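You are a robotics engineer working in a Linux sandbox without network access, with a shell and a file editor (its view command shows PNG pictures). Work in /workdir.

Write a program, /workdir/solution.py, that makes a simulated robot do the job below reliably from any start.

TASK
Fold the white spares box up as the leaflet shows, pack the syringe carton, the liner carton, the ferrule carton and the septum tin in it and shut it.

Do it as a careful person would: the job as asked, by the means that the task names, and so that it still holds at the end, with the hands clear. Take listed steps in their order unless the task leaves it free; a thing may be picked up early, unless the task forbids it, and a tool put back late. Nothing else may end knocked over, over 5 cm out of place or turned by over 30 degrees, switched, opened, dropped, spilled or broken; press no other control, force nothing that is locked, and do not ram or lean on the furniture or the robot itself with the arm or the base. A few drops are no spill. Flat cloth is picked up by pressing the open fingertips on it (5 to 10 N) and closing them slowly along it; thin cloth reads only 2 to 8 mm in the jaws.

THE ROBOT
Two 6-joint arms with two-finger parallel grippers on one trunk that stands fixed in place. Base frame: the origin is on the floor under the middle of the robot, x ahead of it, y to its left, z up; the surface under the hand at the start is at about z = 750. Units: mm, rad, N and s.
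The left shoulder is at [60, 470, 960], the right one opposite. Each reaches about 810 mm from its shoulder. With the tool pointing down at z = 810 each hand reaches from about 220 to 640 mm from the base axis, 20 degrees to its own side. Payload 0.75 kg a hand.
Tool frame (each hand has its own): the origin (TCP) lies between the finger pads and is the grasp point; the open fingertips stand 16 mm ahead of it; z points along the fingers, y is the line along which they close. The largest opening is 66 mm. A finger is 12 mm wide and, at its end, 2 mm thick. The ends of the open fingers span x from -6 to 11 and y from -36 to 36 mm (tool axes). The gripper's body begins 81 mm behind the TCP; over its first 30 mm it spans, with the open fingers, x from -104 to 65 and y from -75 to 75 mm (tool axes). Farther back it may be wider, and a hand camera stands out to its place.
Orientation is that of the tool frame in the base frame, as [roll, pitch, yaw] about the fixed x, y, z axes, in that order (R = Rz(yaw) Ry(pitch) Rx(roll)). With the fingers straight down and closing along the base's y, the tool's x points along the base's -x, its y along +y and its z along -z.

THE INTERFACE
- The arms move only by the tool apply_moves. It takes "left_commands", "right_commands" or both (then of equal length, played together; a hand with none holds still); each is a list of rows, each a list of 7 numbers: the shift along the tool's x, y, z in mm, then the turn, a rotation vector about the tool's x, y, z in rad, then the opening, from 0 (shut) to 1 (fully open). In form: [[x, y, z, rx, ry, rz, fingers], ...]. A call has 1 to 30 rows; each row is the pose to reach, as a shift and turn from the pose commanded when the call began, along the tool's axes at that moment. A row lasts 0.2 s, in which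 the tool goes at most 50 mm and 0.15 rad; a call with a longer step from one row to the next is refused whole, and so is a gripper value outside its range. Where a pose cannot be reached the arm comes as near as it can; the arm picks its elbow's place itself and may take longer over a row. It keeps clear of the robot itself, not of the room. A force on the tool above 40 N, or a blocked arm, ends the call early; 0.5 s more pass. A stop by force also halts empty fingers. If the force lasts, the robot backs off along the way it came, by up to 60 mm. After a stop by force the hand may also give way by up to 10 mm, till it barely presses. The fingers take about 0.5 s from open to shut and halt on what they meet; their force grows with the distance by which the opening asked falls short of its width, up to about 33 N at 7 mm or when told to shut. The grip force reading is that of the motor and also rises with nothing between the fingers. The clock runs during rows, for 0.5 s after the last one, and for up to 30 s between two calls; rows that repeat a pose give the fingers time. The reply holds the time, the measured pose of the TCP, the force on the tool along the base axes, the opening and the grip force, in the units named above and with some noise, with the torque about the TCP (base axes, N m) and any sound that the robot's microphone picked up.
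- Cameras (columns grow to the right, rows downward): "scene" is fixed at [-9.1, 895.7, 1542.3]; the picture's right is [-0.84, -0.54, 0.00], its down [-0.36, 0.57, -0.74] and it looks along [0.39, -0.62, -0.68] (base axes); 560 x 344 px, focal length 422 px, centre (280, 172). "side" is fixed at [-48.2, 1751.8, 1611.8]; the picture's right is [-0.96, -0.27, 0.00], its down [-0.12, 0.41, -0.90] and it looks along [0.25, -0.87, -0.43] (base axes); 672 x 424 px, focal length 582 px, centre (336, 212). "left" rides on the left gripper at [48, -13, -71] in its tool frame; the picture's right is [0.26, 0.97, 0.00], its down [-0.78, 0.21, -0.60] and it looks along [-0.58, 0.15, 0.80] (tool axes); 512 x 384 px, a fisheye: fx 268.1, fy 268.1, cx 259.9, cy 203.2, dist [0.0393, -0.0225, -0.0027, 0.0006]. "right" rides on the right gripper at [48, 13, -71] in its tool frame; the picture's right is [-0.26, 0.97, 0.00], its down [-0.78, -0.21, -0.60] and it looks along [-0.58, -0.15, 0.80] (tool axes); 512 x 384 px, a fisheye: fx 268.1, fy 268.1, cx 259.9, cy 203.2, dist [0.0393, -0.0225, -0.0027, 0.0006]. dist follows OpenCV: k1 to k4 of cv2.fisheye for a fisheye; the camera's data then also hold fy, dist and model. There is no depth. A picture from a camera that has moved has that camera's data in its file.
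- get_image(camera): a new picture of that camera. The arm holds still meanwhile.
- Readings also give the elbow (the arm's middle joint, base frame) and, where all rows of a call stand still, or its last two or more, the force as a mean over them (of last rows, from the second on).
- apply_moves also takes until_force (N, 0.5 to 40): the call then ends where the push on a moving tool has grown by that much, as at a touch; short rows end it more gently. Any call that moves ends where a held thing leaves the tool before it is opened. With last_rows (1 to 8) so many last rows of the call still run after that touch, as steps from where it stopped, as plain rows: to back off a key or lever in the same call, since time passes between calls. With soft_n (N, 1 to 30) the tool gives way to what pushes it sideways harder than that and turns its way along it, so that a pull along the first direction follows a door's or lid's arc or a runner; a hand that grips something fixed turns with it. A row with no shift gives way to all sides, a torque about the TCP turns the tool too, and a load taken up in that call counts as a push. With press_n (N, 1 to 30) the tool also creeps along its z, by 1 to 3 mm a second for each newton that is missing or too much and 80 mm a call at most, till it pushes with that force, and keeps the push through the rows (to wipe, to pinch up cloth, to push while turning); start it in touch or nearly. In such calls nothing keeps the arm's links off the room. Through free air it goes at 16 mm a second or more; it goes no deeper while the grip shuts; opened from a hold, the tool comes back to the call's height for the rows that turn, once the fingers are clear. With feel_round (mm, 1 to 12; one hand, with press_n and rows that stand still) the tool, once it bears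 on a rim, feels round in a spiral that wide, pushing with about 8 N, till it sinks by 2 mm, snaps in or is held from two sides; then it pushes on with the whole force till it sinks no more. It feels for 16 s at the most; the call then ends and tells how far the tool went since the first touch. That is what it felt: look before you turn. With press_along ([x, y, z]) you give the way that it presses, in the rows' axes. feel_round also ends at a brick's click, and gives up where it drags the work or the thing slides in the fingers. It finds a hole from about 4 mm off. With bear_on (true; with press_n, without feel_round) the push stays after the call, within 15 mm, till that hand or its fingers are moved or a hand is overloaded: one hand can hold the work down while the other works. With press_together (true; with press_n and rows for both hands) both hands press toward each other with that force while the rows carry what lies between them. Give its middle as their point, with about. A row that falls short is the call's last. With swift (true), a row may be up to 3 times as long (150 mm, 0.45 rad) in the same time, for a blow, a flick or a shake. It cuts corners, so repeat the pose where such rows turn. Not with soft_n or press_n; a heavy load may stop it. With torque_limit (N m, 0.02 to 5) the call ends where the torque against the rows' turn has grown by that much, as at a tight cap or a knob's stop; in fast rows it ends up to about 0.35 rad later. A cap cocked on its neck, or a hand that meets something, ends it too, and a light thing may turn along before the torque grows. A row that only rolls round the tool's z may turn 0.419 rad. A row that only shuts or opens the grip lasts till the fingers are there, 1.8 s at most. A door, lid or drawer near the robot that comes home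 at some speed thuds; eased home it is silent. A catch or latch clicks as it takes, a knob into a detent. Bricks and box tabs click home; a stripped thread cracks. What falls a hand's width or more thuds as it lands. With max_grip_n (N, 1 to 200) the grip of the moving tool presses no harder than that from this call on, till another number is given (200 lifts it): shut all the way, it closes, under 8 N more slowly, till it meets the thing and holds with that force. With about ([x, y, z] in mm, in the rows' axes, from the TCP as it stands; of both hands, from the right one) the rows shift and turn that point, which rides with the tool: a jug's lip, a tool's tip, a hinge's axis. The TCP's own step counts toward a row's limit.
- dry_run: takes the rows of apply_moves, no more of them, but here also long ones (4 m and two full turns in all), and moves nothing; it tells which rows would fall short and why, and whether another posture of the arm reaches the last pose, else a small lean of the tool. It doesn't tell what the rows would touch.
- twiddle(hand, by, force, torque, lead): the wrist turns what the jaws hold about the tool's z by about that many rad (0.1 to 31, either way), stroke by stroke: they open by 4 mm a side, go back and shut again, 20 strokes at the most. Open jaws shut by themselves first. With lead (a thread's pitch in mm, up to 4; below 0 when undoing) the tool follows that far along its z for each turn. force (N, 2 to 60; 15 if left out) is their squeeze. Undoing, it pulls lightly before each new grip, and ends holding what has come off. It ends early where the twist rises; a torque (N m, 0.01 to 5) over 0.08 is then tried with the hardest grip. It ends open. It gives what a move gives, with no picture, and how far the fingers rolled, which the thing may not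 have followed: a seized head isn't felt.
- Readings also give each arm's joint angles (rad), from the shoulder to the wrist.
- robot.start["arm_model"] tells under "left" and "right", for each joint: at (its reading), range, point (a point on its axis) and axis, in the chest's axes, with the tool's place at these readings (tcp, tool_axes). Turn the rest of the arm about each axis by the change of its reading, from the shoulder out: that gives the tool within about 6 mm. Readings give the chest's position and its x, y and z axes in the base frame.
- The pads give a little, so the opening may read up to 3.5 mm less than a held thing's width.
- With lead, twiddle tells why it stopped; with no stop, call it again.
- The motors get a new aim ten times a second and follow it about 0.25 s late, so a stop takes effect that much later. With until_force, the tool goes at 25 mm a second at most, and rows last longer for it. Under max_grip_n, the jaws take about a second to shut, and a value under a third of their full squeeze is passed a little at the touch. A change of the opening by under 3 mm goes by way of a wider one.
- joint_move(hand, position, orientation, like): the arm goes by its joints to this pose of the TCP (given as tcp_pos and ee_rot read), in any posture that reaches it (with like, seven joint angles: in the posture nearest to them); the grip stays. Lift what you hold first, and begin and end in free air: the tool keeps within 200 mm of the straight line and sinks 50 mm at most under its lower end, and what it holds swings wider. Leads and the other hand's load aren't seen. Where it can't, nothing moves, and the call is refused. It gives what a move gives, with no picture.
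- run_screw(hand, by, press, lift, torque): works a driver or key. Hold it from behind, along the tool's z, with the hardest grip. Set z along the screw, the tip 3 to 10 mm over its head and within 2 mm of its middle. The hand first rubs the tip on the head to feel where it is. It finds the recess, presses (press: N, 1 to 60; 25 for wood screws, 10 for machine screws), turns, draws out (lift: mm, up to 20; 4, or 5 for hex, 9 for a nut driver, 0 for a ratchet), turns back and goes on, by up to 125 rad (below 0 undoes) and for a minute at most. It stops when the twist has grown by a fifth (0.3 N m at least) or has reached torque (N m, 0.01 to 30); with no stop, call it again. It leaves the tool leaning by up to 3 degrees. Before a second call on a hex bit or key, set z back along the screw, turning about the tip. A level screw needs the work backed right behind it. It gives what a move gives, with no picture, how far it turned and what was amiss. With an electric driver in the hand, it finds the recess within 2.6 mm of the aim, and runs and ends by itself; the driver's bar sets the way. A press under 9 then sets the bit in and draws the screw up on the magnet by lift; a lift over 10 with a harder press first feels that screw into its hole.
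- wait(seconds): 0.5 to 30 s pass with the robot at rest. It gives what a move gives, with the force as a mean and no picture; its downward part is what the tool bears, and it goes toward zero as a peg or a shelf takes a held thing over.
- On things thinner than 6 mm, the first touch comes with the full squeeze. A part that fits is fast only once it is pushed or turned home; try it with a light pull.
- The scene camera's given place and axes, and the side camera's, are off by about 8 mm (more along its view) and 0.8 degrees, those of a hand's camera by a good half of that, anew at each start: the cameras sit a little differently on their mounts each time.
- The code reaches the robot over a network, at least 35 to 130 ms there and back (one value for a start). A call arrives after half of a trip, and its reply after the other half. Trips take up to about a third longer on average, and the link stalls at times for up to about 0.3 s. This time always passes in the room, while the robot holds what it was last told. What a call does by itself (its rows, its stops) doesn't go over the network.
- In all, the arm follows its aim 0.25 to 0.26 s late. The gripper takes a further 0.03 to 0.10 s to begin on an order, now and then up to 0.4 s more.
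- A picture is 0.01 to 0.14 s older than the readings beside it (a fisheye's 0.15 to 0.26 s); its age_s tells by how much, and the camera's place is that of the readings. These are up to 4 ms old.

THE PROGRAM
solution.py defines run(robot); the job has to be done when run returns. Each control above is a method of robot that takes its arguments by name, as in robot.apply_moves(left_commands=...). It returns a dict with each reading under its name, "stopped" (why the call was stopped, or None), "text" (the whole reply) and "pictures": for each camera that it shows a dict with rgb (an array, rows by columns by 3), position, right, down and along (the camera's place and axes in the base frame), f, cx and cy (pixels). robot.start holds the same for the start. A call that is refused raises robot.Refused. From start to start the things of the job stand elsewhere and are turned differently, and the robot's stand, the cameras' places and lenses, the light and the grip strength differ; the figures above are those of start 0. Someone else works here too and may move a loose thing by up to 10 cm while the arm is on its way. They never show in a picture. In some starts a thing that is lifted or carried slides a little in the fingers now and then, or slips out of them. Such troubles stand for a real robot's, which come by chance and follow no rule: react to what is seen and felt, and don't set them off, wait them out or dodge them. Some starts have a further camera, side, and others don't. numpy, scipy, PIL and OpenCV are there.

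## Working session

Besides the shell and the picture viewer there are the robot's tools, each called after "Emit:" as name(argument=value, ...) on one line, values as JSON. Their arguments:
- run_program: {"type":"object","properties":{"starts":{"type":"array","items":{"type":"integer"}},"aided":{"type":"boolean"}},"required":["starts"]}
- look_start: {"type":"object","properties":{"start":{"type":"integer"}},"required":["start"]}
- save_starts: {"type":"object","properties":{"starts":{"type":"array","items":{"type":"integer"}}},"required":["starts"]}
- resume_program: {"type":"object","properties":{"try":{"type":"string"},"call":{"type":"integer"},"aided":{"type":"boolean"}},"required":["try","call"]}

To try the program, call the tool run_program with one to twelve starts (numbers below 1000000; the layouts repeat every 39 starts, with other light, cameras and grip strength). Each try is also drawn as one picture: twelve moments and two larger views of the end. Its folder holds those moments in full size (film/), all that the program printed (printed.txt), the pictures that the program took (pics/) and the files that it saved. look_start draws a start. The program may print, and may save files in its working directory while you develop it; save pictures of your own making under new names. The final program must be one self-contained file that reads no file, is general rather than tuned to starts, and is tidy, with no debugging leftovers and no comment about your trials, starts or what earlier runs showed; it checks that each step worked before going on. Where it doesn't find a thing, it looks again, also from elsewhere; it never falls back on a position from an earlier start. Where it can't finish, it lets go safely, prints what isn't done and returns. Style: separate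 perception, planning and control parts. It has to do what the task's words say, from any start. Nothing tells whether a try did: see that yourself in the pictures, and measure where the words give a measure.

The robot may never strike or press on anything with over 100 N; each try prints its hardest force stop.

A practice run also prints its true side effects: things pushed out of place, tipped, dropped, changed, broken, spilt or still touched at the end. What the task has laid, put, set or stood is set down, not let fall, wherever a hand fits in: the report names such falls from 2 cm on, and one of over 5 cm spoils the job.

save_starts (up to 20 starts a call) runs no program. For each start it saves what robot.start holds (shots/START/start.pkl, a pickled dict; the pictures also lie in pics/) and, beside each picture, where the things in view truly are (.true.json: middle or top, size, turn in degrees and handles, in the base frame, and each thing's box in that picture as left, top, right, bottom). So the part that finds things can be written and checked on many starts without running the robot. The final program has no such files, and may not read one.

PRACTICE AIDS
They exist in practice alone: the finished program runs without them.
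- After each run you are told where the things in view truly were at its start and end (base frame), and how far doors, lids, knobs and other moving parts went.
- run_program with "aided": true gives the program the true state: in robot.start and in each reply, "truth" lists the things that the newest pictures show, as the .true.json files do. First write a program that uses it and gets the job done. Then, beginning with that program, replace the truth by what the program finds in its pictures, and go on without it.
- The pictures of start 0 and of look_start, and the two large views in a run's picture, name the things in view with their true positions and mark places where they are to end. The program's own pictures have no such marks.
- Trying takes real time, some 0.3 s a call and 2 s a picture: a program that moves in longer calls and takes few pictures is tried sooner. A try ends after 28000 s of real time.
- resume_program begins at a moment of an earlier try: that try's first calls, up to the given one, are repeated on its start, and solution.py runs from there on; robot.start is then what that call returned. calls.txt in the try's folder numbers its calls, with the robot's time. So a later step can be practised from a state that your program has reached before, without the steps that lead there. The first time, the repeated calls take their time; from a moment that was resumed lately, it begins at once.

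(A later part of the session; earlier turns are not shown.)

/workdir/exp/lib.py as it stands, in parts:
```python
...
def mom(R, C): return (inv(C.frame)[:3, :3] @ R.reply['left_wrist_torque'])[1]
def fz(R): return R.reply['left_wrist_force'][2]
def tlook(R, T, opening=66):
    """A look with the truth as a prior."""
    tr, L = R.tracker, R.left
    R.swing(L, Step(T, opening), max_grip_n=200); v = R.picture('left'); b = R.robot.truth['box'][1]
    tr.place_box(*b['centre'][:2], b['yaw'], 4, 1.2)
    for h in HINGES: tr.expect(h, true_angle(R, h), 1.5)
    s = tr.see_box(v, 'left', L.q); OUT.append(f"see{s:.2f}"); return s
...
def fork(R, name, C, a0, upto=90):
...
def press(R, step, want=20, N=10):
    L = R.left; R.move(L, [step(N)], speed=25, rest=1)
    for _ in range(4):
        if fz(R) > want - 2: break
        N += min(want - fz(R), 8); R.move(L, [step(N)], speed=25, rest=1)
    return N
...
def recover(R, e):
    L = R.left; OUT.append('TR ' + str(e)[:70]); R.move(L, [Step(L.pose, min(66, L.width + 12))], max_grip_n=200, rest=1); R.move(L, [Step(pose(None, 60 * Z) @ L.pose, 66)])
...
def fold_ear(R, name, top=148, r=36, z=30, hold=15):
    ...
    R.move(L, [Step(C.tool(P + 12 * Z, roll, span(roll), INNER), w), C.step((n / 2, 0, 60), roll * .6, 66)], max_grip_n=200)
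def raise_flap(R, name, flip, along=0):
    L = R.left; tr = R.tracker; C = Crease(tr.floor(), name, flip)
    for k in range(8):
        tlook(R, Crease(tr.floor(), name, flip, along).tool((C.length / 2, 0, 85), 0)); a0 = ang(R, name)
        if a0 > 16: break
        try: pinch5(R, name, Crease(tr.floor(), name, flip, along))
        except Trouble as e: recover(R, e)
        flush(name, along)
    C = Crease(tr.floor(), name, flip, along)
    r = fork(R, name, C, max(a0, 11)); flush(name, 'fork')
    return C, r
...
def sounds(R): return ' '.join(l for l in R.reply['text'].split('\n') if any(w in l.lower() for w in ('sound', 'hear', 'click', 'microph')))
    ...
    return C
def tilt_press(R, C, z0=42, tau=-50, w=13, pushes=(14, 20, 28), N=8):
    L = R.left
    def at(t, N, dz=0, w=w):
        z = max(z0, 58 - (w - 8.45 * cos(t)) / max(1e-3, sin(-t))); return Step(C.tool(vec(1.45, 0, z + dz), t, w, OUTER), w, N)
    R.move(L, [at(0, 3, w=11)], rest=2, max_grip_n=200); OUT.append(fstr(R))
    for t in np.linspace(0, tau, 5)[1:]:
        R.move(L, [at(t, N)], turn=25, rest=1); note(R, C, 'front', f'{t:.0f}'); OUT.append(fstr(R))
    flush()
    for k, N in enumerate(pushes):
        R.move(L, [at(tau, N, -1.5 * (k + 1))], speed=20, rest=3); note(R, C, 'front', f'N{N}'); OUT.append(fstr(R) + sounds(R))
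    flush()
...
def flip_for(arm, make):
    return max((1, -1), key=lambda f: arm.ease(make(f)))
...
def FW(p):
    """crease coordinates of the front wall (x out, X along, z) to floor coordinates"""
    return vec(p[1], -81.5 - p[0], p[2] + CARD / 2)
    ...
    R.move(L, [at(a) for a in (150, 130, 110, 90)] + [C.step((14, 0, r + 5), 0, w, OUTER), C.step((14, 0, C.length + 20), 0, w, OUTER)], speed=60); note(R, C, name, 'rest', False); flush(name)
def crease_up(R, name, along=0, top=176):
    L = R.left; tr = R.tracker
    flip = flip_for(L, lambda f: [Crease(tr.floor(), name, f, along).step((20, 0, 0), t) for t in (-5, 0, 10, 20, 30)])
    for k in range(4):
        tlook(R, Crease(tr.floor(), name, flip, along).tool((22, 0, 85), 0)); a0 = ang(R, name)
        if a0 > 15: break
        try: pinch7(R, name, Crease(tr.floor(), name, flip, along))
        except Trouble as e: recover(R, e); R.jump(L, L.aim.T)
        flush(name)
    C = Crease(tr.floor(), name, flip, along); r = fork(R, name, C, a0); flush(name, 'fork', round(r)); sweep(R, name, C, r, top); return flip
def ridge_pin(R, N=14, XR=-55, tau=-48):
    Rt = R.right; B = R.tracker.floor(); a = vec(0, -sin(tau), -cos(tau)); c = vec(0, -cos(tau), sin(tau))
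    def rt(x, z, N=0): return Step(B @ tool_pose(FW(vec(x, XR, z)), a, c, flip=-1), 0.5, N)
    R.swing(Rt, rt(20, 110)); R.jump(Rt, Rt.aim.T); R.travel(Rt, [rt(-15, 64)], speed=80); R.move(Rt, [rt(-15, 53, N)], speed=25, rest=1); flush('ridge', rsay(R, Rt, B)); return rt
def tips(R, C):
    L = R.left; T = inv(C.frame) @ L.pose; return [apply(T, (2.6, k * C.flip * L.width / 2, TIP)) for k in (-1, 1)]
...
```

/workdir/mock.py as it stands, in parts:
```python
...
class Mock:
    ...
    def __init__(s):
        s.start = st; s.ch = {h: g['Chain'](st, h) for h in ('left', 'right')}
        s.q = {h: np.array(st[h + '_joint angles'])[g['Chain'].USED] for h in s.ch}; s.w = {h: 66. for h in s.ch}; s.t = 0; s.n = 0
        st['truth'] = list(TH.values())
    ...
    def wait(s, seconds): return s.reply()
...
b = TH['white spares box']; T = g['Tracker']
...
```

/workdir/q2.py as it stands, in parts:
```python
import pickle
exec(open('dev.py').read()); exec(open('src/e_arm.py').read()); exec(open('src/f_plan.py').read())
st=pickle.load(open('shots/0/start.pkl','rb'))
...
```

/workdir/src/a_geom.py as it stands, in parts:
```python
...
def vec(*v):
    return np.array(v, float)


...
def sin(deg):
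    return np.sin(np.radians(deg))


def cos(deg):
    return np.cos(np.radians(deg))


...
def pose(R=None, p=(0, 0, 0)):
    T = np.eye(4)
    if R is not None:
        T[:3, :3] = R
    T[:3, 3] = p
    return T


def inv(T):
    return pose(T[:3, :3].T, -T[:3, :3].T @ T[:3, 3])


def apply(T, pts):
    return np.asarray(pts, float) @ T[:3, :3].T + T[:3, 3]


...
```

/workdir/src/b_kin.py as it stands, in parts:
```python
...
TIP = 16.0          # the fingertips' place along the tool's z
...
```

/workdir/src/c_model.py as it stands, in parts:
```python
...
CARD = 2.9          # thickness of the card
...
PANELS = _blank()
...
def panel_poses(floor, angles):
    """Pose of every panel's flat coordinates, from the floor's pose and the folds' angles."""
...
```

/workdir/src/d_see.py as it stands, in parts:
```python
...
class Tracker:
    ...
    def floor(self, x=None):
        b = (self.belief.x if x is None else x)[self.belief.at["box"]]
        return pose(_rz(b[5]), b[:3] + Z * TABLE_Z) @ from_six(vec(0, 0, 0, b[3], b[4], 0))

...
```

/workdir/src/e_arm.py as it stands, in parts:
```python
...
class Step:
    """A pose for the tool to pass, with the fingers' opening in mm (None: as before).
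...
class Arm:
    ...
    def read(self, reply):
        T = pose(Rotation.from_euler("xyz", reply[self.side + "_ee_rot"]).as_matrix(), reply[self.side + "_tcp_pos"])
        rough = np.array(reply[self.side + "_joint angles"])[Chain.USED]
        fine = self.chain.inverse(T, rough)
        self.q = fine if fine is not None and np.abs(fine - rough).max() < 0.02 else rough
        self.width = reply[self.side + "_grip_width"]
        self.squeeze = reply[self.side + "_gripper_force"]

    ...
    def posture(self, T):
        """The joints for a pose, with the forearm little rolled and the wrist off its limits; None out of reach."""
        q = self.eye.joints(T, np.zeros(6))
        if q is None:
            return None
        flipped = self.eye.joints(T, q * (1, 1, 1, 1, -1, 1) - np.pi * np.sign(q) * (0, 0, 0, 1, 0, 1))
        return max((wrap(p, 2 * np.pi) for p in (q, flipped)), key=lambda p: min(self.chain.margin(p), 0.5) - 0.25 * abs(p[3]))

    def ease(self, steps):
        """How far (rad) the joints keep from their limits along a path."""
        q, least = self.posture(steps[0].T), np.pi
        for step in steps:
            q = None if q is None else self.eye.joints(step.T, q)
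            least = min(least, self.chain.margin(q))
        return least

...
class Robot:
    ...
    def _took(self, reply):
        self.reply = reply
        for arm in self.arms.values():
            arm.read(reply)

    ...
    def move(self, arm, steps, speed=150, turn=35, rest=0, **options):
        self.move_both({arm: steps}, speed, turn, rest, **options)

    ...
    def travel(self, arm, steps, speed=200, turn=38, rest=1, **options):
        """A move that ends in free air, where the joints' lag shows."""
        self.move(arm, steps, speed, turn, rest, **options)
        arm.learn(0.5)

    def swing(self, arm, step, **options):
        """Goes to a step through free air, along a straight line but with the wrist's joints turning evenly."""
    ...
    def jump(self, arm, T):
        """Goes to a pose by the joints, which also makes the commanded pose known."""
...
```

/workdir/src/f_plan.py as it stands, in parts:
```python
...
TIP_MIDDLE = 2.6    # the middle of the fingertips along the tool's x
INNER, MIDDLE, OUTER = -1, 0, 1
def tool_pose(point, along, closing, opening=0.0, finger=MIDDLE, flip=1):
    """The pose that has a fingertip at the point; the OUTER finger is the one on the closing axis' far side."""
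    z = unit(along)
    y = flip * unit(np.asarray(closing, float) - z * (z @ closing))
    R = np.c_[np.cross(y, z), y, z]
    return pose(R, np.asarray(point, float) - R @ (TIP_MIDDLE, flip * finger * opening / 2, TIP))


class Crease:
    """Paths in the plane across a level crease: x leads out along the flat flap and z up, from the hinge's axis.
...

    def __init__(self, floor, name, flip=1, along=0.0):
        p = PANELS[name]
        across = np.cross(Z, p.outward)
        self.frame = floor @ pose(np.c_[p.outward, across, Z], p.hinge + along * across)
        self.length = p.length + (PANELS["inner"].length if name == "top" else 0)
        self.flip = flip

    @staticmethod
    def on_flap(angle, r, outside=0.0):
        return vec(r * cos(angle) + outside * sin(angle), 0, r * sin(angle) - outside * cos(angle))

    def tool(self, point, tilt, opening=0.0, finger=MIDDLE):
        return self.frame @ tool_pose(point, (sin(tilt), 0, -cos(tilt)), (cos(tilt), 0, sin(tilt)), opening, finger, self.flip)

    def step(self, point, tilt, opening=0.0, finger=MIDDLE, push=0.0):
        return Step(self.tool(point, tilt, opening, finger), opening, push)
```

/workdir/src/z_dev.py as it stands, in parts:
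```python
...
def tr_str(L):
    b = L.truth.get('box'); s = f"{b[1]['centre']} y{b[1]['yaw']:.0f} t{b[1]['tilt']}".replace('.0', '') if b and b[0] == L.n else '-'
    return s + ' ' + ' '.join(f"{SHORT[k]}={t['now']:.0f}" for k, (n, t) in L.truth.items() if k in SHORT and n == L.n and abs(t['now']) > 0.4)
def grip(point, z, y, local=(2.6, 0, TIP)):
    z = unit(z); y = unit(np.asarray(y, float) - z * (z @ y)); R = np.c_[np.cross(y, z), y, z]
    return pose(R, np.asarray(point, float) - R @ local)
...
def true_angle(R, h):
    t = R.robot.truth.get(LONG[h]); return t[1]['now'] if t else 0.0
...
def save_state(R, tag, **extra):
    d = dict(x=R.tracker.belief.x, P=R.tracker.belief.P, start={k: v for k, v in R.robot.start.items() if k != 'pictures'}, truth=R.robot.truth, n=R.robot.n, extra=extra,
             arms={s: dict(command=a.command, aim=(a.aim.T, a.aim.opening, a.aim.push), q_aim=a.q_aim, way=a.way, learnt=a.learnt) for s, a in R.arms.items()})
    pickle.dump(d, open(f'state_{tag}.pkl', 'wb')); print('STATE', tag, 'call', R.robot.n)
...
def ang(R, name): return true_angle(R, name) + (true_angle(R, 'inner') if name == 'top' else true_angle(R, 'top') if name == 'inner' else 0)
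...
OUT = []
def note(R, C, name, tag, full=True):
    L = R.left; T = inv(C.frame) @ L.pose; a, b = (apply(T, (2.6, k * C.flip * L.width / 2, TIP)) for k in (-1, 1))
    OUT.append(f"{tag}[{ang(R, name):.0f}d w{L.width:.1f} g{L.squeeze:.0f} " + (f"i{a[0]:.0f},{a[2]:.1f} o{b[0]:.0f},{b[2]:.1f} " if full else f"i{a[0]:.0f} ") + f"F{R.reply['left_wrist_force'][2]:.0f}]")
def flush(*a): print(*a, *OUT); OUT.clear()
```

```bash
cd /workdir; python3 - <<'EOF'
import re
s = open('src/f_plan.py').read()
s = s.replace("def __init__(self, floor, name, flip=1, along=0.0):", "def __init__(self, floor, name, flip=1, along=0.0, lean=0.0):")
s = s.replace("        self.flip = flip\n", "        self.flip, self.lean = flip, lean\n")
s = s.replace("return self.frame @ tool_pose(point, (sin(tilt), 0, -cos(tilt)), (cos(tilt), 0, sin(tilt)), opening, finger, self.flip)",
 "along = vec(sin(tilt), 0, -cos(tilt)) * cos(self.lean) + Y * sin(self.lean)\n        return self.frame @ tool_pose(point, along, (cos(tilt), 0, sin(tilt)), opening, finger, self.flip)")
open('src/f_plan.py', 'w').write(s)
s = open('exp/lib.py').read()
for f in ('pinch5', 'pinch6', 'pinch7', 'pinch9', 'raise_flap', 'crease_up', 'lscoop', 'roll_in', 'tilt_press', 'sweep'):
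    s = re.sub(r'(?ms)^def %s\(.*?(?=^def |\Z)' % f, '', s)
open('exp/lib.py', 'w').write(s)
EOF
cat >> exp/lib.py <<'EOF'
def pinch(R, name, C, a0, want=22, roll=34, hold=3, ex=6.5):
    L = R.left; n = C.length * cos(a0); gap = 3.5; w = min(66, n + gap + 15); E = vec(n + gap, 0, -CARD / 2); t = -4.6
    R.travel(L, [C.step(E + 30 * Z, t, w, OUTER), C.step(E + 7 * Z, t, w, OUTER)], speed=100)
    N = press(R, lambda N: C.step(E, t, w, OUTER, N), want, 14); ms = []
    for _ in range(12):
        t += 0.45; R.move(L, [C.step(E, t, w, OUTER, N)]); ms.append(mom(R, C)); i, o = tips(R, C)
        if len(ms) > 1 and (ms[-1] > min(np.median(ms[:-1]) + 0.45, 0.5) or i[2] - o[2] < 2.1): break
    gap = o[0] - n; c = w - max(3.1, gap + ex); s = f"t{t:.1f} d{i[2] - o[2]:.1f} gap{gap:.1f} F{fz(R):.0f}"
    E = E - X * (w - c) * 0.6
    R.move(L, [Step(C.tool(E, t, w - (w - c) * 0.6, OUTER), c, N)], rest=1); s += f" {ang(R, name):.0f}/{L.squeeze:.0f}"
    w = L.width + 1; P = apply(inv(C.frame) @ L.aim.T, (TIP_MIDDLE, -C.flip * w / 2, TIP)); d = w - n
    span = lambda r: d * cos(r) + np.sqrt(n * n - (d * sin(r))**2); at = lambda r, z=0: C.tool(P - X * r / 12 + z * Z, t + r, span(r), INNER)
    R.move(L, [Step(at(r), c, N) for r in (1, 2.5, 4.5, 7, 10, 14, *np.arange(roll, 16, -5)[::-1])], turn=28); i, o = tips(R, C)
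    s += f" > {ang(R, name):.0f}/{L.squeeze:.0f} F{fz(R):.0f}"
    if L.squeeze > 1.5: R._took(R.robot.wait(seconds=hold)); s += f" H{ang(R, name):.0f}"
    R.move(L, [Step(at(roll, 3), c), Step(at(roll, 14), 66), C.step((n / 2, 0, 60), roll * .6, 66)], speed=100); OUT.append(f"[{s}]")
def pose_options(R, name, along, tilts, leans=(0,)):
    L = R.left; best = None
    for lean in leans:
        for f in (1, -1):
            C = Crease(R.tracker.floor(), name, f, along, lean); steps = [C.step((15 - t * .7, 0, 10 + t * .2), t) for t in tilts]
            e = L.ease(steps); q5 = min(abs(L.posture(s.T)[4]) for s in steps) if e > 0 else 0
            score = min(e, 0.35) + min(q5, 0.3) - abs(lean) / 400
            if best is None or score > best[0]: best = (score, f, lean)
    return best[1:]
def overfold(R, name, C, r, top=138, hold=10):
    L = R.left
    R.move(L, [Step(C.tool(C.on_flap(a, r), a - 90), 0, 4) for a in np.linspace(90, top, 7)[1:]], turn=25, rest=1); note(R, C, name, f'{top}')
    at = lambda a, tilt, w, N=0: C.step(C.on_flap(a, r, CARD / 2), tilt, w, OUTER, N); h = C.length - r
    R.move(L, [at(top + 3, top - 92, 11), at(top + 7, 25, 20), at(top + 12, 0, h + 12)], turn=20); note(R, C, name, 'up')
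    R.move(L, [at(165, 0, h + 12), at(175, 0, h + 12, 5)], speed=25, rest=2); note(R, C, name, 'flat'); OUT.append(tr_str(R.robot)[:22])
    R._took(R.robot.wait(seconds=hold)); note(R, C, name, 'held', False)
    R.move(L, [at(a, 0, h + 12) for a in (160, 140, 120, 100)] + [C.step((8, 0, r + 5), 0, h + 12, OUTER), C.step((10, 0, C.length + 20), 0, h + 12, OUTER)], speed=60); note(R, C, name, 'rest', False)
def crease_up(R, name, along):
    L = R.left; tr = R.tracker; flip, _ = pose_options(R, name, along, range(-5, 31, 5)); roll = 30 if name[-1] == 'r' else 36
    for k in range(7):
        tlook(R, Crease(tr.floor(), name, flip, along).tool((22, 0, 85), 0)); a0 = ang(R, name); OUT[-1] = f'R{a0:.0f}'
        if a0 > 20: break
        try: pinch(R, name, Crease(tr.floor(), name, flip, along), a0, roll=roll)
        except Trouble as e: recover(R, e); R.jump(L, L.aim.T)
    flush(name, flip); flip, lean = pose_options(R, name, along, range(0, 51, 5), (0, -10, 10, -18, 18))
    C = Crease(tr.floor(), name, flip, along, lean); R.swing(L, C.step((22, 0, 70), 0, 60)); r = fork(R, name, C, a0); flush(name, 'fork', flip, lean, round(r)); return C, r
EOF
cat > exp/e42.py <<'EOF'
RESUME = '/workdir/runs/064_start0/state_locked.pkl'
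def experiment(R):
    tr, L, Rt = R.tracker, R.left, R.right
    for name, along in (('wing_r', 18), ('wing_l', -18), ('flap', 0)):
        C, r = crease_up(R, name, along); overfold(R, name, C, r); flush(name)
        save_state(R, name)
EOF
./mk e42; python3 mock.py 0 2>&1 | tail -3
```

```text
ok
    n = max(1, int(np.ceil(seconds / 0.2 - 1e-6)))
               ~~~^^^^^^^^^^^^^^^^^^^^^^^^^^^^^^^
ValueError: cannot convert float NaN to integer
```

Emit:
resume_program(try="064_start0", call=439, aided=true)

```text
start 0: the program ran to its end; ended at 950 s after 79 calls; force stops 0; side effects: spares roll is still touched; picture: runs/067_start0/film.png
truly, at the start (base frame, mm): white spares box middle [412.0, 257.0, 751.0], turned 0.0 degrees; syringe carton middle [466.0, -183.0, 764.0], turned -121.0 degrees; white spares box inside top [412.0, 259.0, 753.0], turned 0.0 degrees; liner carton middle [404.0, -131.0, 763.0], turned -126.0 degrees; ferrule carton middle [351.0, -59.0, 763.0], turned -119.0 degrees; septum tin middle [304.0, -132.0, 764.0], turned -123.0 degrees; grey picking tray middle [392.0, -135.0, 756.0], turned -123.0 degrees; white spares box left side middle [294.0, 257.0, 751.0], turned to 0.0 degrees (shut 90.0, open 0.0); white spares box front wall middle [413.0, 149.0, 751.0], turned to -0.0 degrees (shut 90.0, open 0.0); white spares box left front ear middle [295.0, 149.0, 751.0], turned to -0.0 degrees (shut 90.0, open 0.0); white spares box wall top middle [413.0, 119.0, 751.0], turned to -0.0 degrees (shut 90.0, open 0.0); white spares box inner wall middle [413.0, 90.0, 751.0], turned to -0.0 degrees (shut 90.0, open 0.0); white spares box back wall middle [412.0, 366.0, 751.0], turned to -0.0 degrees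 (shut 90.0, open 0.0); white spares box left back ear middle [294.0, 364.0, 751.0], turned to 0.0 degrees (shut 90.0, open 0.0); headspace cap middle [605.0, -64.0, 821.0], turned -90.0 degrees; white spares box right side middle [530.0, 258.0, 751.0], turned to 0.0 degrees (shut 90.0, open 0.0)
truly, at the end (base frame, mm): white spares box middle [394.0, 243.0, 751.0], turned 9.0 degrees; syringe carton middle [466.0, -183.0, 764.0], turned -121.0 degrees; white spares box inside top [394.0, 244.0, 753.0], turned 9.0 degrees; liner carton middle [404.0, -131.0, 763.0], turned -126.0 degrees; ferrule carton middle [351.0, -59.0, 763.0], turned -119.0 degrees; septum tin middle [304.0, -132.0, 764.0], turned -123.0 degrees; white spares box left front ear middle [344.0, 155.0, 779.0], turned to 89.6 degrees (shut 90.0, open 0.0); white spares box left lid wing middle [254.0, 438.0, 752.0], turned to 0.4 degrees (shut 90.0, open 0.0); white spares box wall top middle [406.0, 165.0, 805.0], turned to 82.2 degrees (shut 90.0, open 0.0); white spares box inner wall middle [406.0, 169.0, 779.0], turned to 97.0 degrees (shut 90.0, open 0.0); white spares box front wall middle [407.0, 162.0, 778.0], turned to 89.5 degrees (shut 90.0, open 0.0); white spares box left side middle [303.0, 228.0, 778.0], turned to 88.9 degrees (shut 90.0, open 0.0); white spares box lid middle [361.0, 451.0, 752.0], turned to 0.0 degrees (shut 90.0, open 0.0); white spares box lid flap middle [345.0, 548.0, 752.0], turned to 0.3 degrees (shut 90.0, open 0.0); white spares box left back ear middle [318.0, 317.0, 779.0], turned to 76.5 degrees (shut 90.0, open 0.0); white spares box right side middle [485.0, 257.0, 778.0], turned to 88.9 degrees (shut 90.0, open 0.0)
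truly, parts that move: white spares box left side turns from 90 (shut) to 0 (open) degrees: 0 at the start, 0 to 89 on the way, 88.9 at the end; white spares box front wall turns from 90 (shut) to 0 (open) degrees: -0 at the start, -0 to 90.3 on the way, 89.5 at the end; white spares box left front ear turns from 90 (shut) to 0 (open) degrees: -0 at the start, -0 to 89.8 on the way, 89.6 at the end; white spares box wall top turns from 90 (shut) to 0 (open) degrees: -0 at the start, -0 to 82.9 on the way, 82.2 at the end; white spares box inner wall turns from 90 (shut) to 0 (open) degrees: -0 at the start, -0 to 97 on the way, 97 at the end; white spares box back wall turns from 90 (shut) to 0 (open) degrees: -0 at the start, -0.1 to 0.4 on the way, -0 at the end; white spares box left back ear turns from 90 (shut) to 0 (open) degrees: 0 at the start, 0 to 76.6 on the way, 76.5 at the end; white spares box right side turns from 90 (shut) to 0 (open) degrees: 0 at the start, 0 to 89 on the way, 88.9 at the end
```

```bash
cd /workdir; cat $(ls -d runs/* | tail -1)/more.txt
```

```text
wing_r 1 R0 [t-1.4 d2.1 gap3.6 F25 2/20 > 43/7 F22 H43] R20
wing_r fork -1 -18 34 met[33d w23.0 g33 i12,11.6 o35,11.6 F17] f[51d w12.4 g33 i21 F3] f[67d w6.7 g33 i20 F0] f[89d w2.1 g33 i-0 F-7]
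wing_r 138[137d w2.0 g33 i-25,23.0 o-24,24.5 F5] up[118d w23.7 g1 i-48,21.7 o-24,22.0 F5] flat[84d w23.8 g1 i-56,5.2 o-33,5.2 F5] [395, 243, 752] y9 t0  held[82d w23.7 g1 i-58 F8] rest[58d w23.4 g0 i-14 F-8]
STATE wing_r call 472
wing_l -1 R0 TR left hand out of reach, approached as far as the arm can: row 5 (row 5 R0 TR left hand out of reach, approached as far as the arm can: row 5 (row 5 R0 TR left hand out of reach, approached as far as the arm can: row 1 (row 1 R0 TR left hand out of reach, approached as far as the arm can: row 4 (row 4 R0 TR left hand out of reach, approached as far as the arm can: row 3 (row 3 R0 TR left hand out of reach, approached as far as the arm can: row 4 (row 4 R0 TR left hand out of reach, approached as far as the arm can: row 4 (row 4
TROUBLE left hand out of reach, approached as far as the arm can: row 4 (row 4: the arm would meet the robot's body; short by 15.0 mm and 0.0 rad)
```

```bash
cd /workdir; cat >> exp/lib.py <<'EOF'
def overfold(R, name, C, r, top=174, hold=6, xi=55, N=14):
    L = R.left; a1 = 180 - np.degrees(np.arccos(r / xi))
    R.move(L, [Step(C.tool(C.on_flap(a, r), a - 90), 0, 4) for a in np.linspace(90, a1, 5)[1:]], turn=25, rest=1); note(R, C, name, f'{a1:.0f}')
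    def at(a, N=N):
        P = vec(-xi, 0, CARD / 2 + 1); d = C.on_flap(a, r, CARD / 2) - P
        return C.step(P, np.degrees(np.arctan2(d[2], d[0])), np.linalg.norm(d), INNER, N)
    R.move(L, [at(a1)], speed=25, rest=1); note(R, C, name, 'pin'); OUT.append(tr_str(R.robot)[:22])
    for part in np.array_split(np.linspace(a1, top, 7)[1:], 2):
        R.move(L, [at(a) for a in part], speed=20, turn=20, rest=1); note(R, C, name, f'{part[-1]:.0f}')
    R._took(R.robot.wait(seconds=hold)); note(R, C, name, 'held', False)
    R.move(L, [at(a) for a in np.linspace(top, 118, 6)[1:]], speed=30, turn=25); T = inv(C.frame) @ L.aim.T
    R.move(L, [Step(C.frame @ pose(None, d) @ T) for d in ((5, 0, 8), (6, 0, 40))], speed=60); note(R, C, name, 'rest', False); OUT.append(tr_str(R.robot)[:22])
EOF
cat > exp/e42.py <<'EOF'
RESUME = '/workdir/runs/064_start0/state_locked.pkl'
def experiment(R):
    tr, L, Rt = R.tracker, R.left, R.right
    for name, along in (('wing_r', 18), ('wing_l', -18), ('flap', 0)):
        C, r = crease_up(R, name, along); overfold(R, name, C, r); flush(name)
        save_state(R, name)
EOF
./mk e42
```

```text
ok
```

Emit:
resume_program(try="064_start0", call=439, aided=true)

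```text
start 0: the program ran to its end; ended at 1068 s after 162 calls; force stops 0; side effects: spares roll is still touched; picture: runs/068_start0/film.png
truly, at the start (base frame, mm): white spares box middle [412.0, 257.0, 751.0], turned 0.0 degrees; syringe carton middle [466.0, -183.0, 764.0], turned -121.0 degrees; white spares box inside top [412.0, 259.0, 753.0], turned 0.0 degrees; liner carton middle [404.0, -131.0, 763.0], turned -126.0 degrees; ferrule carton middle [351.0, -59.0, 763.0], turned -119.0 degrees; septum tin middle [304.0, -132.0, 764.0], turned -123.0 degrees; grey picking tray middle [392.0, -135.0, 756.0], turned -123.0 degrees; white spares box left side middle [294.0, 257.0, 751.0], turned to 0.0 degrees (shut 90.0, open 0.0); white spares box front wall middle [413.0, 149.0, 751.0], turned to -0.0 degrees (shut 90.0, open 0.0); white spares box left front ear middle [295.0, 149.0, 751.0], turned to -0.0 degrees (shut 90.0, open 0.0); white spares box wall top middle [413.0, 119.0, 751.0], turned to -0.0 degrees (shut 90.0, open 0.0); white spares box inner wall middle [413.0, 90.0, 751.0], turned to -0.0 degrees (shut 90.0, open 0.0); white spares box back wall middle [412.0, 366.0, 751.0], turned to -0.0 degrees (shut 90.0, open 0.0); white spares box left back ear middle [294.0, 364.0, 751.0], turned to 0.0 degrees (shut 90.0, open 0.0); headspace cap middle [605.0, -64.0, 821.0], turned -90.0 degrees; white spares box right side middle [530.0, 258.0, 751.0], turned to 0.0 degrees (shut 90.0, open 0.0)
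truly, at the end (base frame, mm): white spares box middle [414.0, 222.0, 751.0], turned -5.0 degrees; syringe carton middle [466.0, -183.0, 764.0], turned -121.0 degrees; white spares box inside top [414.0, 223.0, 753.0], turned -5.0 degrees; ferrule carton middle [351.0, -59.0, 763.0], turned -119.0 degrees; septum tin middle [304.0, -132.0, 764.0], turned -123.0 degrees; white spares box left front ear middle [344.0, 150.0, 779.0], turned to 89.6 degrees (shut 90.0, open 0.0); white spares box wall top middle [406.0, 144.0, 805.0], turned to 81.4 degrees (shut 90.0, open 0.0); white spares box lid flap middle [441.0, 503.0, 773.0], turned to 102.0 degrees (shut 90.0, open 0.0); white spares box inner wall middle [407.0, 147.0, 779.0], turned to 97.8 degrees (shut 90.0, open 0.0); white spares box front wall middle [406.0, 140.0, 778.0], turned to 89.6 degrees (shut 90.0, open 0.0); white spares box lid middle [434.0, 432.0, 752.0], turned to -0.0 degrees (shut 90.0, open 0.0); white spares box left side middle [322.0, 230.0, 778.0], turned to 88.9 degrees (shut 90.0, open 0.0); white spares box right lid wing middle [518.0, 427.0, 772.0], turned to 96.5 degrees (shut 90.0, open 0.0); white spares box left lid wing middle [338.0, 444.0, 770.0], turned to 63.5 degrees (shut 90.0, open 0.0); white spares box left back ear middle [359.0, 312.0, 779.0], turned to 76.5 degrees (shut 90.0, open 0.0); white spares box back wall middle [424.0, 329.0, 752.0], turned to -0.0 degrees (shut 90.0, open 0.0)
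truly, parts that move: white spares box left side turns from 90 (shut) to 0 (open) degrees: 0 at the start, 0 to 89 on the way, 88.9 at the end; white spares box front wall turns from 90 (shut) to 0 (open) degrees: -0 at the start, -0 to 90.5 on the way, 89.6 at the end; white spares box left front ear turns from 90 (shut) to 0 (open) degrees: -0 at the start, -0 to 90.4 on the way, 89.6 at the end; white spares box wall top turns from 90 (shut) to 0 (open) degrees: -0 at the start, -0 to 82.9 on the way, 81.4 at the end; white spares box inner wall turns from 90 (shut) to 0 (open) degrees: -0 at the start, -0 to 97.8 on the way, 97.8 at the end; white spares box back wall turns from 90 (shut) to 0 (open) degrees: -0 at the start, -0.8 to 0.4 on the way, -0 at the end; white spares box left back ear turns from 90 (shut) to 0 (open) degrees: 0 at the start, 0 to 76.6 on the way, 76.5 at the end; white spares box right side turns from 90 (shut) to 0 (open) degrees: 0 at the start, 0 to 89 on the way, 88.9 at the end
```

```bash
cd /workdir; cat $(ls -d runs/* | tail -1)/more.txt
```

```text
wing_r 1 R0 [t-1.0 d2.4 gap3.7 F23 2/10 > 8/0 F22] R8 [t-1.9 d2.3 gap3.5 F23 9/13 > 18/0 F17] R18 [t-1.9 d2.6 gap1.9 F21 20/10 > 19/0 F16] R19 [t-1.9 d2.2 gap3.4 F22 20/13 > 21/0 F16] R21
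wing_r fork -1 -18 33 met[35d w24.4 g34 i14,10.5 o39,10.6 F18] f[54d w11.9 g33 i24 F5] f[73d w4.9 g33 i22 F2] f[89d w1.7 g33 i2 F-6]
wing_r 127[126d w1.6 g33 i-19,26.3 o-18,27.2 F4] pin[110d w43.3 g0 i-50,4.8 o-15,29.7 F10] [400, 240, 751] y5 t0  151[128d w30.6 g1 i-50,4.7 o-23,19.9 F12] 174[163d w24.5 g5 i-54,5.6 o-29,8.5 F15] held[163d w24.5 g5 i-54 F16] rest[97d w48.6 g0 i-48 F-6] [399, 240, 752] y5 t0 
STATE wing_r call 519
wing_l -1 R1 [t-2.8 d2.9 gap5.7 F21 2/6 > 10/0 F16] R10 [t-3.2 d2.9 gap5.5 F20 10/5 > 48/0 F19] R20
wing_l fork 1 0 34 met[30d w24.4 g32 i7,8.6 o32,8.2 F15] f[43d w14.7 g32 i11 F5] f[63d w6.9 g33 i11 F-3] f[89d w1.8 g33 i1 F2]
wing_l 128[128d w1.7 g33 i-21,23.6 o-19,24.7 F6] pin[81d w41.9 g0 i-48,1.8 o-15,27.1 F16] [413, 228, 752] y-4 t0 151[97d w29.5 g0 i-52,1.3 o-27,16.5 F18] 174[88d w20.9 g0 i-51,0.9 o-31,3.7 F22] held[88d w21.6 g0 i-52 F21] rest[64d w49.3 g0 i-50 F-8] [414, 227, 752] y-5 t0
STATE wing_l call 556
flap 1 R1 [t-1.9 d2.8 gap4.0 F23 1/13 > 15/0 F16] R15 [t-2.3 d2.8 gap2.7 F22 15/17 > 22/0 F16] R22
flap fork 1 0 32 met[29d w25.0 g33 i11,7.7 o36,7.7 F17] f[44d w14.1 g33 i15 F2] f[59d w8.9 g33 i12 F-1] f[88d w2.0 g33 i-2 F-7]
flap 126[126d w1.7 g33 i-22,24.9 o-20,25.9 F7] pin[114d w44.1 g0 i-48,1.7 o-12,26.7 F15] [414, 222, 752] y-5 t0 150[138d w30.5 g0 i-47,1.3 o-21,16.5 F16] 174[172d w22.3 g0 i-47,1.0 o-25,3.7 F16] held[172d w22.6 g0 i-48 F14] rest[102d w48.6 g0 i-50 F-9] [414, 222, 751] y-5 t0
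STATE flap call 601
```

```bash
cd /workdir; python3 - <<'EOF'
import re
s = open('exp/lib.py').read()
for f in ('overfold', 'flatten'):
    s = re.sub(r'(?ms)^def %s\(.*?(?=^def |\Z)' % f, '', s)
open('exp/lib.py', 'w').write(s)
EOF
cat >> exp/lib.py <<'EOF'
def clamp(R, name, along, top=170, hold=5, N=16, tmax=30):
    L = R.left; tr = R.tracker; flip, _ = pose_options(R, name, along, range(0, 31, 5))
    tlook(R, Crease(tr.floor(), name, flip, along).tool((-8, 0, 95), 0)); a0 = ang(R, name); C = Crease(tr.floor(), name, flip, along); n = C.length
    xi = min(n - 3, 61.5 - n * cos(a0 - 5)); P = vec(-xi, 0, CARD / 2)
    def at(a, N=N, z=0, w=None):
        t = np.interp(a, (a0, 115), (5, tmax))
        w = w or max(n * cos(a - t) + xi * cos(t), (CARD / 2 + xi * sin(a) + P[2] * cos(a)) / sin(a - t))
        return C.step(P + (2.4 * sin(t) + z) * Z, t, min(w, 66), INNER, N)
    R.travel(L, [at(a0, 0, n + 10, 66), at(a0, 0, 7, 66)], speed=80); N = press(R, lambda N: at(a0, N, 0, 66), 16, 14); note(R, C, name, f'xi{xi:.0f} N{N:.0f}')
    for part in np.array_split(np.linspace(a0, top, 13)[1:], 3):
        R.move(L, [at(a, N) for a in part], speed=25, turn=20, rest=1); note(R, C, name, f'{part[-1]:.0f}')
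    R._took(R.robot.wait(seconds=hold))
    R.move(L, [at(a, N) for a in np.linspace(top, 90, 7)[1:]] + [at(a0, N, 0, 66), at(a0, 0, 8, 66), at(a0, 0, n + 15, 66)], speed=40, turn=25); flush(name, ang(R, name), tr_str(R.robot)[:22])
def wing_tool(R, B, name, b, l, flip, a, Yg=228, r=22, lean=45):
    T = panel_poses(B, {'back': b, 'lid': l, name: a})[name]; s = np.sign(PANELS[name].hinge[0])
    return tool_pose(apply(T, (s * (87.5 + r), Yg, CARD / 2)), T[:3, :3] @ vec(-s * cos(lean), -sin(lean), 0), T[:3, 2], flip=flip)
def lstr(R):
    a = lambda h: true_angle(R, h); b = R.robot.truth['box'][1]
    return f"[b{a('back'):.0f} l{a('lid'):.0f} f{a('flap'):.0f} w{a('wing_l'):.0f},{a('wing_r'):.0f} e{a('ear_lb'):.0f},{a('ear_rb'):.0f} s{a('side_l'):.0f},{a('side_r'):.0f} {b['centre'][0]:.0f},{b['centre'][1]:.0f},{b['centre'][2] - 751:.0f} F{fz(R):.0f}]" + sounds(R)
def raise_back(R, name='wing_l'):
    L = R.left; tr = R.tracker; tlook(R, tr.floor() @ grip((-40, 200, 130), -Z, Y)); B = tr.floor(); a = ang(R, name)
    flip = flip_for(L, lambda f: [Step(wing_tool(R, B, name, b, 0, f, a)) for b in range(0, 91, 10)]); at = lambda b, l=0, back=0: wing_tool(R, B, name, b, l, flip, a) @ pose(None, -back * Z)
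    OUT.append(f"flip {flip} ease {L.ease([Step(at(b)) for b in range(0, 91, 10)]):.2f}")
    R.swing(L, Step(at(0, 0, 70), 24)); R.travel(L, [Step(at(0), 24)], speed=80); R.move(L, [Step(at(0), 0)], rest=2); OUT.append(f"w{L.width}")
    for part in np.array_split(np.linspace(0, 91, 19)[1:], 6):
        R.move(L, [Step(at(b, b / 20), 0) for b in part], turn=20); OUT.append(f"{part[-1]:.0f}" + lstr(R))
    R._took(R.robot.wait(seconds=4))
    R.move(L, [Step(at(b, 0), 0) for b in np.linspace(91, 50, 7)[1:]], turn=20); R.move(L, [Step(at(50), 24)], rest=2); R.move(L, [Step(at(50, 0, 70), 24)]); OUT.append(lstr(R)); flush('back')
def shut(R, X0=15, w=40):
    L = R.left; tr = R.tracker; B = tr.floor(); b0, l0 = true_angle(R, 'back'), true_angle(R, 'lid')
    def at(b, l, N=0, away=0, flip=1):
        T = panel_poses(B, {'back': b, 'lid': l})['lid']; t = np.interp(b + l, (50, 110), (-20, 0)); a = B[:3, :3] @ vec(0, sin(t), -cos(t)); c = B[:3, :3] @ vec(0, cos(t), sin(t))
        K = apply(T, (X0, 288, -away)); p = K + 25 * a if b + l < 90 + t else apply(T, (X0, 263, -away))
        return Step(tool_pose(p, a, c, w, OUTER, flip), w, N)
    flip = flip_for(L, lambda f: [at(b, l, flip=f) for b, l in ((b0, l0), (90, 20), (90, 90))]); go = lambda *a, **k: at(*a, flip=flip, **k)
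    R.swing(L, Step(pose(None, 60 * Z) @ go(b0, l0, away=12).T, w)); R.travel(L, [go(b0, l0, away=12)], speed=80)
    for part in (((b0, l0), (65, 4), (75, 8)), ((83, 16), (88, 25), (90, 38)), ((90, 50), (90, 60)), ((90, 70),), ((90, 78),), ((90, 85),)):
        R.move(L, [go(*p) for p in part], speed=60, rest=1); OUT.append(f"{part[-1]}" + lstr(R))
    R.move(L, [go(90, 90, 5)], speed=25, rest=3); OUT.append('N5' + lstr(R))
    R.move(L, [go(90, 90, 12)], speed=25, rest=3); OUT.append('N12' + lstr(R)); R._took(R.robot.wait(seconds=5))
    for l in (86, 78, 60):
        R.move(L, [go(90, l)], speed=30, rest=2); OUT.append(f'{l}' + lstr(R))
    R.move(L, [Step(pose(None, 100 * Z) @ L.aim.T, w)], rest=2); OUT.append(lstr(R)); flush('shut')
EOF
cat > exp/e43.py <<'EOF'
RESUME = '/workdir/runs/068_start0/state_flap.pkl'
def experiment(R):
    tr, L, Rt = R.tracker, R.left, R.right
    assert true_angle(R, 'flap') > 95
    clamp(R, 'wing_l', -18)
    R.move(Rt, [Step(pose(None, 30 * Z) @ Rt.aim.T)]); ridge_pin(R)
    save_state(R, 'wings')
    raise_back(R); save_state(R, 'back')
    tlook(R, tr.floor() @ grip((0, -20, 170), -Z, Y)); B = tr.floor()
    rt = lambda x, z, N=0: Step(B @ tool_pose(FW(vec(x, -55, z)), (0, .7, -.7), (0, -.7, -.7), flip=-1), 0.5, N)
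    R.move(Rt, [Step(pose(None, 20 * Z) @ Rt.aim.T), rt(25, 70), rt(20, 25), rt(4, 25)], speed=60)
    shut(R); save_state(R, 'shut')
EOF
./mk e43;  python3 mock.py 0 2>&1 | tail -3
```

```text
ok
mock end 90 s 49 calls
```

Emit:
resume_program(try="068_start0", call=601, aided=true)

```text
start 0: the program ran to its end; ended at 1172 s after 48 calls; force stops 0; side effects: none; picture: runs/069_start0/film.png
truly, at the start (base frame, mm): white spares box middle [412.0, 257.0, 751.0], turned 0.0 degrees; syringe carton middle [466.0, -183.0, 764.0], turned -121.0 degrees; white spares box inside top [412.0, 259.0, 753.0], turned 0.0 degrees; liner carton middle [404.0, -131.0, 763.0], turned -126.0 degrees; ferrule carton middle [351.0, -59.0, 763.0], turned -119.0 degrees; septum tin middle [304.0, -132.0, 764.0], turned -123.0 degrees; grey picking tray middle [392.0, -135.0, 756.0], turned -123.0 degrees; white spares box left side middle [294.0, 257.0, 751.0], turned to 0.0 degrees (shut 90.0, open 0.0); white spares box front wall middle [413.0, 149.0, 751.0], turned to -0.0 degrees (shut 90.0, open 0.0); white spares box left front ear middle [295.0, 149.0, 751.0], turned to -0.0 degrees (shut 90.0, open 0.0); white spares box wall top middle [413.0, 119.0, 751.0], turned to -0.0 degrees (shut 90.0, open 0.0); white spares box inner wall middle [413.0, 90.0, 751.0], turned to -0.0 degrees (shut 90.0, open 0.0); white spares box back wall middle [412.0, 366.0, 751.0], turned to -0.0 degrees (shut 90.0, open 0.0); white spares box left back ear middle [294.0, 364.0, 751.0], turned to 0.0 degrees (shut 90.0, open 0.0); headspace cap middle [605.0, -64.0, 821.0], turned -90.0 degrees; white spares box right side middle [530.0, 258.0, 751.0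], turned to 0.0 degrees (shut 90.0, open 0.0)
truly, at the end (base frame, mm): white spares box middle [412.0, 180.0, 751.0], turned -10.0 degrees; syringe carton middle [466.0, -183.0, 764.0], turned -121.0 degrees; white spares box inside top [413.0, 181.0, 753.0], turned -10.0 degrees; liner carton middle [404.0, -131.0, 763.0], turned -126.0 degrees; ferrule carton middle [351.0, -59.0, 763.0], turned -119.0 degrees; septum tin middle [304.0, -132.0, 764.0], turned -123.0 degrees; white spares box left front ear middle [337.0, 113.0, 779.0], turned to 89.6 degrees (shut 90.0, open 0.0); white spares box front wall middle [398.0, 99.0, 778.0], turned to 89.5 degrees (shut 90.0, open 0.0); white spares box inner wall middle [399.0, 106.0, 780.0], turned to 98.8 degrees (shut 90.0, open 0.0); white spares box wall top middle [399.0, 102.0, 805.0], turned to 80.3 degrees (shut 90.0, open 0.0); white spares box left side middle [322.0, 195.0, 778.0], turned to 88.7 degrees (shut 90.0, open 0.0); white spares box right side middle [503.0, 164.0, 778.0], turned to 88.8 degrees (shut 90.0, open 0.0); white spares box left back ear middle [364.0, 274.0, 779.0], turned to 76.8 degrees (shut 90.0, open 0.0); white spares box right back ear middle [488.0, 249.0, 779.0], turned to 83.2 degrees (shut 90.0, open 0.0); white spares box back wall middle [431.0, 286.0, 752.0], turned to 0.1 degrees (shut 90.0, open 0.0); grey picking tray middle [392.0, -135.0, 756.0], turned -123.0 degrees
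truly, parts that move: white spares box left side turns from 90 (shut) to 0 (open) degrees: 0 at the start, 0 to 89 on the way, 88.7 at the end; white spares box front wall turns from 90 (shut) to 0 (open) degrees: -0 at the start, -0 to 90.5 on the way, 89.5 at the end; white spares box left front ear turns from 90 (shut) to 0 (open) degrees: -0 at the start, -0 to 90.7 on the way, 89.6 at the end; white spares box wall top turns from 90 (shut) to 0 (open) degrees: -0 at the start, -0 to 82.9 on the way, 80.3 at the end; white spares box inner wall turns from 90 (shut) to 0 (open) degrees: -0 at the start, -0 to 98.8 on the way, 98.8 at the end; white spares box back wall turns from 90 (shut) to 0 (open) degrees: -0 at the start, -1.2 to 13.4 on the way, 0.1 at the end; white spares box left back ear turns from 90 (shut) to 0 (open) degrees: 0 at the start, 0 to 76.8 on the way, 76.8 at the end; white spares box right side turns from 90 (shut) to 0 (open) degrees: 0 at the start, 0 to 89 on the way, 88.8 at the end
```

```bash
cd /workdir; cat $(ls -d runs/* | tail -1)/more.txt
```

```text
wing_l 63.7 [419, 214, 752] y-11 t see0.93 xi38 N17[64d w65.6 g0 i-35,1.1 o30,6.6 F16] 99[90d w45.7 g0 i-31,1.2 o11,19.2 F11] 134[112d w27.9 g0 i-31,1.2 o-7,15.6 F12] 170[112d w9.8 g0 i-30,1.2 o-22,6.2 F13]
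ridge r(-55,-66.0,52.3 F[0, -2, 10])
STATE wings call 616
back see0.88 flip -1 ease 0.63 w1.8 15[b-0 l4 f102 w64,96 e76,83 s89,89 418,212,2 F-10] 30[b-0 l13 f102 w64,96 e77,83 s89,89 417,210,6 F-4] 46[b-0 l25 f102 w63,96 e77,83 s89,89 417,201,10 F-9] 61[b-0 l38 f102 w63,96 e77,83 s89,89 417,189,13 F-0] 76[b-0 l53 f102 w62,96 e77,83 s89,89 416,177,16 F1] 91[b13 l70 f102 w60,96 e77,83 s89,89 418,165,15 F1] [b13 l34 f102 w62,96 e77,83 s89,89 414,182,17 F-8]
STATE back call 631
shut see0.42 (75, 8)[b-0 l18 f102 w62,96 e77,83 s89,89 412,178,0 F-4] (90, 38)[b0 l18 f102 w62,96 e77,83 s89,89 412,178,0 F-1] (90, 60)[b0 l18 f102 w62,96 e77,83 s89,89 412,178,0 F-1] (90, 70)[b0 l18 f102 w62,96 e77,83 s89,89 412,178,0 F2] (90, 78)[b0 l18 f102 w62,96 e77,83 s89,89 412,178,0 F3] (90, 85)[b0 l18 f102 w62,96 e77,83 s89,89 412,178,0 F4] N5[b0 l18 f102 w62,96 e77,83 s89,89 413,179,1 F4] N12[b0 l18 f102 w62,96 e77,83 s89,89 413,179,0 F11] 86[b0 l18 f102 w62,96 e77,83 s89,89 412,180,0 F-7] 78[b0 l18 f102 w62,96 e77,83 s89,89 412,180,0 F-7] 60[b0 l18 f102 w62,96 e77,83 s89,89 412,180,0 F-5] [b0 l18 f102 w62,96 e77,83 s89,89 412,180,0 F-9]
STATE shut call 649
```

```bash
cd /workdir; python3 - <<'EOF'
s = open('exp/lib.py').read()
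s = s.replace("def clamp(R, name, along, top=170, hold=5, N=16, tmax=30):", "def clamp(R, name, along, top=170, hold=4, N=16, tmax=37):")
s = s.replace("N = press(R, lambda N: at(a0, N, 0, 66), 16, 14); note(R, C, name, f'xi", "N = press(R, lambda N: at(a0, N, 0, 66), 25, 20); note(R, C, name, f'xi")
s = s.replace("xi = min(n - 3, 61.5 - n * cos(a0 - 5))", "xi = min(n + 2, 63 - n * cos(a0 - 3))").replace("t = np.interp(a, (a0, 115), (5, tmax))", "t = np.interp(a, (a0, a0 + 10, 122), (3, 6, tmax))")
open('exp/lib.py', 'w').write(s)
EOF
cat > exp/e43.py <<'EOF'
RESUME = '/workdir/runs/068_start0/state_flap.pkl'
def experiment(R):
    tr, L, Rt = R.tracker, R.left, R.right
    assert true_angle(R, 'flap') > 95
    R.move(Rt, [Step(pose(None, 30 * Z) @ Rt.aim.T)]); tlook(R, tr.floor() @ grip((0, 60, 150), -Z, Y)); ridge_pin(R, 20)
    clamp(R, 'wing_l', -18)
    for e in ('ear_lb', 'ear_rb'): fold_ear(R, e, 160, 39, 37, 5)
    save_state(R, 'wings')
    raise_back(R); save_state(R, 'back')
    tlook(R, tr.floor() @ grip((0, -20, 170), -Z, Y)); B = tr.floor()
    rt = lambda x, z, N=0: Step(B @ tool_pose(FW(vec(x, -55, z)), (0, .7, -.7), (0, -.7, -.7), flip=-1), 0.5, N)
    R.move(Rt, [Step(pose(None, 20 * Z) @ Rt.aim.T), rt(25, 70), rt(20, 25), rt(4, 25)], speed=60)
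    shut(R); save_state(R, 'shut')
EOF
./mk e43;  python3 mock.py 0 2>&1 | tail -3
```

```text
ok
mock end 120 s 70 calls
```

Emit:
resume_program(try="068_start0", call=601, aided=true)

```text
start 0: the program ran to its end; ended at 1100 s after 20 calls; force stops 1, the hardest at 44 N; side effects: spares left dust is still touched; picture: runs/070_start0/film.png
truly, at the start (base frame, mm): white spares box middle [412.0, 257.0, 751.0], turned 0.0 degrees; syringe carton middle [466.0, -183.0, 764.0], turned -121.0 degrees; white spares box inside top [412.0, 259.0, 753.0], turned 0.0 degrees; liner carton middle [404.0, -131.0, 763.0], turned -126.0 degrees; ferrule carton middle [351.0, -59.0, 763.0], turned -119.0 degrees; septum tin middle [304.0, -132.0, 764.0], turned -123.0 degrees; grey picking tray middle [392.0, -135.0, 756.0], turned -123.0 degrees; white spares box left side middle [294.0, 257.0, 751.0], turned to 0.0 degrees (shut 90.0, open 0.0); white spares box front wall middle [413.0, 149.0, 751.0], turned to -0.0 degrees (shut 90.0, open 0.0); white spares box left front ear middle [295.0, 149.0, 751.0], turned to -0.0 degrees (shut 90.0, open 0.0); white spares box wall top middle [413.0, 119.0, 751.0], turned to -0.0 degrees (shut 90.0, open 0.0); white spares box inner wall middle [413.0, 90.0, 751.0], turned to -0.0 degrees (shut 90.0, open 0.0); white spares box back wall middle [412.0, 366.0, 751.0], turned to -0.0 degrees (shut 90.0, open 0.0); white spares box left back ear middle [294.0, 364.0, 751.0], turned to 0.0 degrees (shut 90.0, open 0.0); headspace cap middle [605.0, -64.0, 821.0], turned -90.0 degrees; white spares box right side middle [530.0, 258.0, 751.0], turned to 0.0 degrees (shut 90.0, open 0.0)
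truly, at the end (base frame, mm): white spares box middle [414.0, 218.0, 752.0], turned -6.0 degrees; syringe carton middle [466.0, -183.0, 764.0], turned -121.0 degrees; white spares box inside top [414.0, 220.0, 753.0], turned -6.0 degrees; liner carton middle [404.0, -131.0, 763.0], turned -126.0 degrees; ferrule carton middle [351.0, -59.0, 763.0], turned -119.0 degrees; septum tin middle [304.0, -132.0, 764.0], turned -123.0 degrees; white spares box left lid wing middle [364.0, 440.0, 768.0], turned to 128.0 degrees (shut 90.0, open 0.0); white spares box left front ear middle [343.0, 147.0, 779.0], turned to 89.6 degrees (shut 90.0, open 0.0); white spares box wall top middle [405.0, 140.0, 805.0], turned to 81.3 degrees (shut 90.0, open 0.0); white spares box inner wall middle [405.0, 144.0, 779.0], turned to 97.9 degrees (shut 90.0, open 0.0); white spares box lid middle [437.0, 428.0, 751.0], turned to 0.0 degrees (shut 90.0, open 0.0); white spares box front wall middle [405.0, 137.0, 778.0], turned to 89.5 degrees (shut 90.0, open 0.0); white spares box lid flap middle [446.0, 499.0, 773.0], turned to 101.9 degrees (shut 90.0, open 0.0); white spares box left side middle [322.0, 228.0, 778.0], turned to 88.9 degrees (shut 90.0, open 0.0); white spares box back wall middle [426.0, 326.0, 752.0], turned to -0.0 degrees (shut 90.0, open 0.0); white spares box right lid wing middle [522.0, 422.0, 772.0], turned to 96.5 degrees (shut 90.0, open 0.0)
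truly, parts that move: white spares box left side turns from 90 (shut) to 0 (open) degrees: 0 at the start, 0 to 88.9 on the way, 88.9 at the end; white spares box front wall turns from 90 (shut) to 0 (open) degrees: -0 at the start, -0 to 90.5 on the way, 89.5 at the end; white spares box left front ear turns from 90 (shut) to 0 (open) degrees: -0 at the start, -0 to 90.6 on the way, 89.6 at the end; white spares box wall top turns from 90 (shut) to 0 (open) degrees: -0 at the start, -0 to 81.4 on the way, 81.3 at the end; white spares box inner wall turns from 90 (shut) to 0 (open) degrees: -0 at the start, -0 to 97.9 on the way, 97.9 at the end; white spares box back wall turns from 90 (shut) to 0 (open) degrees: -0 at the start, -0.1 to -0 on the way, -0 at the end; white spares box left back ear turns from 90 (shut) to 0 (open) degrees: 0 at the start, 0 to 76.5 on the way, 76.5 at the end; white spares box right side turns from 90 (shut) to 0 (open) degrees: 0 at the start, 0 to 88.9 on the way, 88.9 at the end
```

```bash
cd /workdir; cat $(ls -d runs/* | tail -1)/more.txt
```

```text
ridge r(-56,-65.2,54.3 F[-1, -2, 14]) see0.93
TROUBLE stopped in row 2 (left hand): the force on the tool passed its limit at 44 N (the readings are from after the stop); the commanded pose is now the measured one
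```

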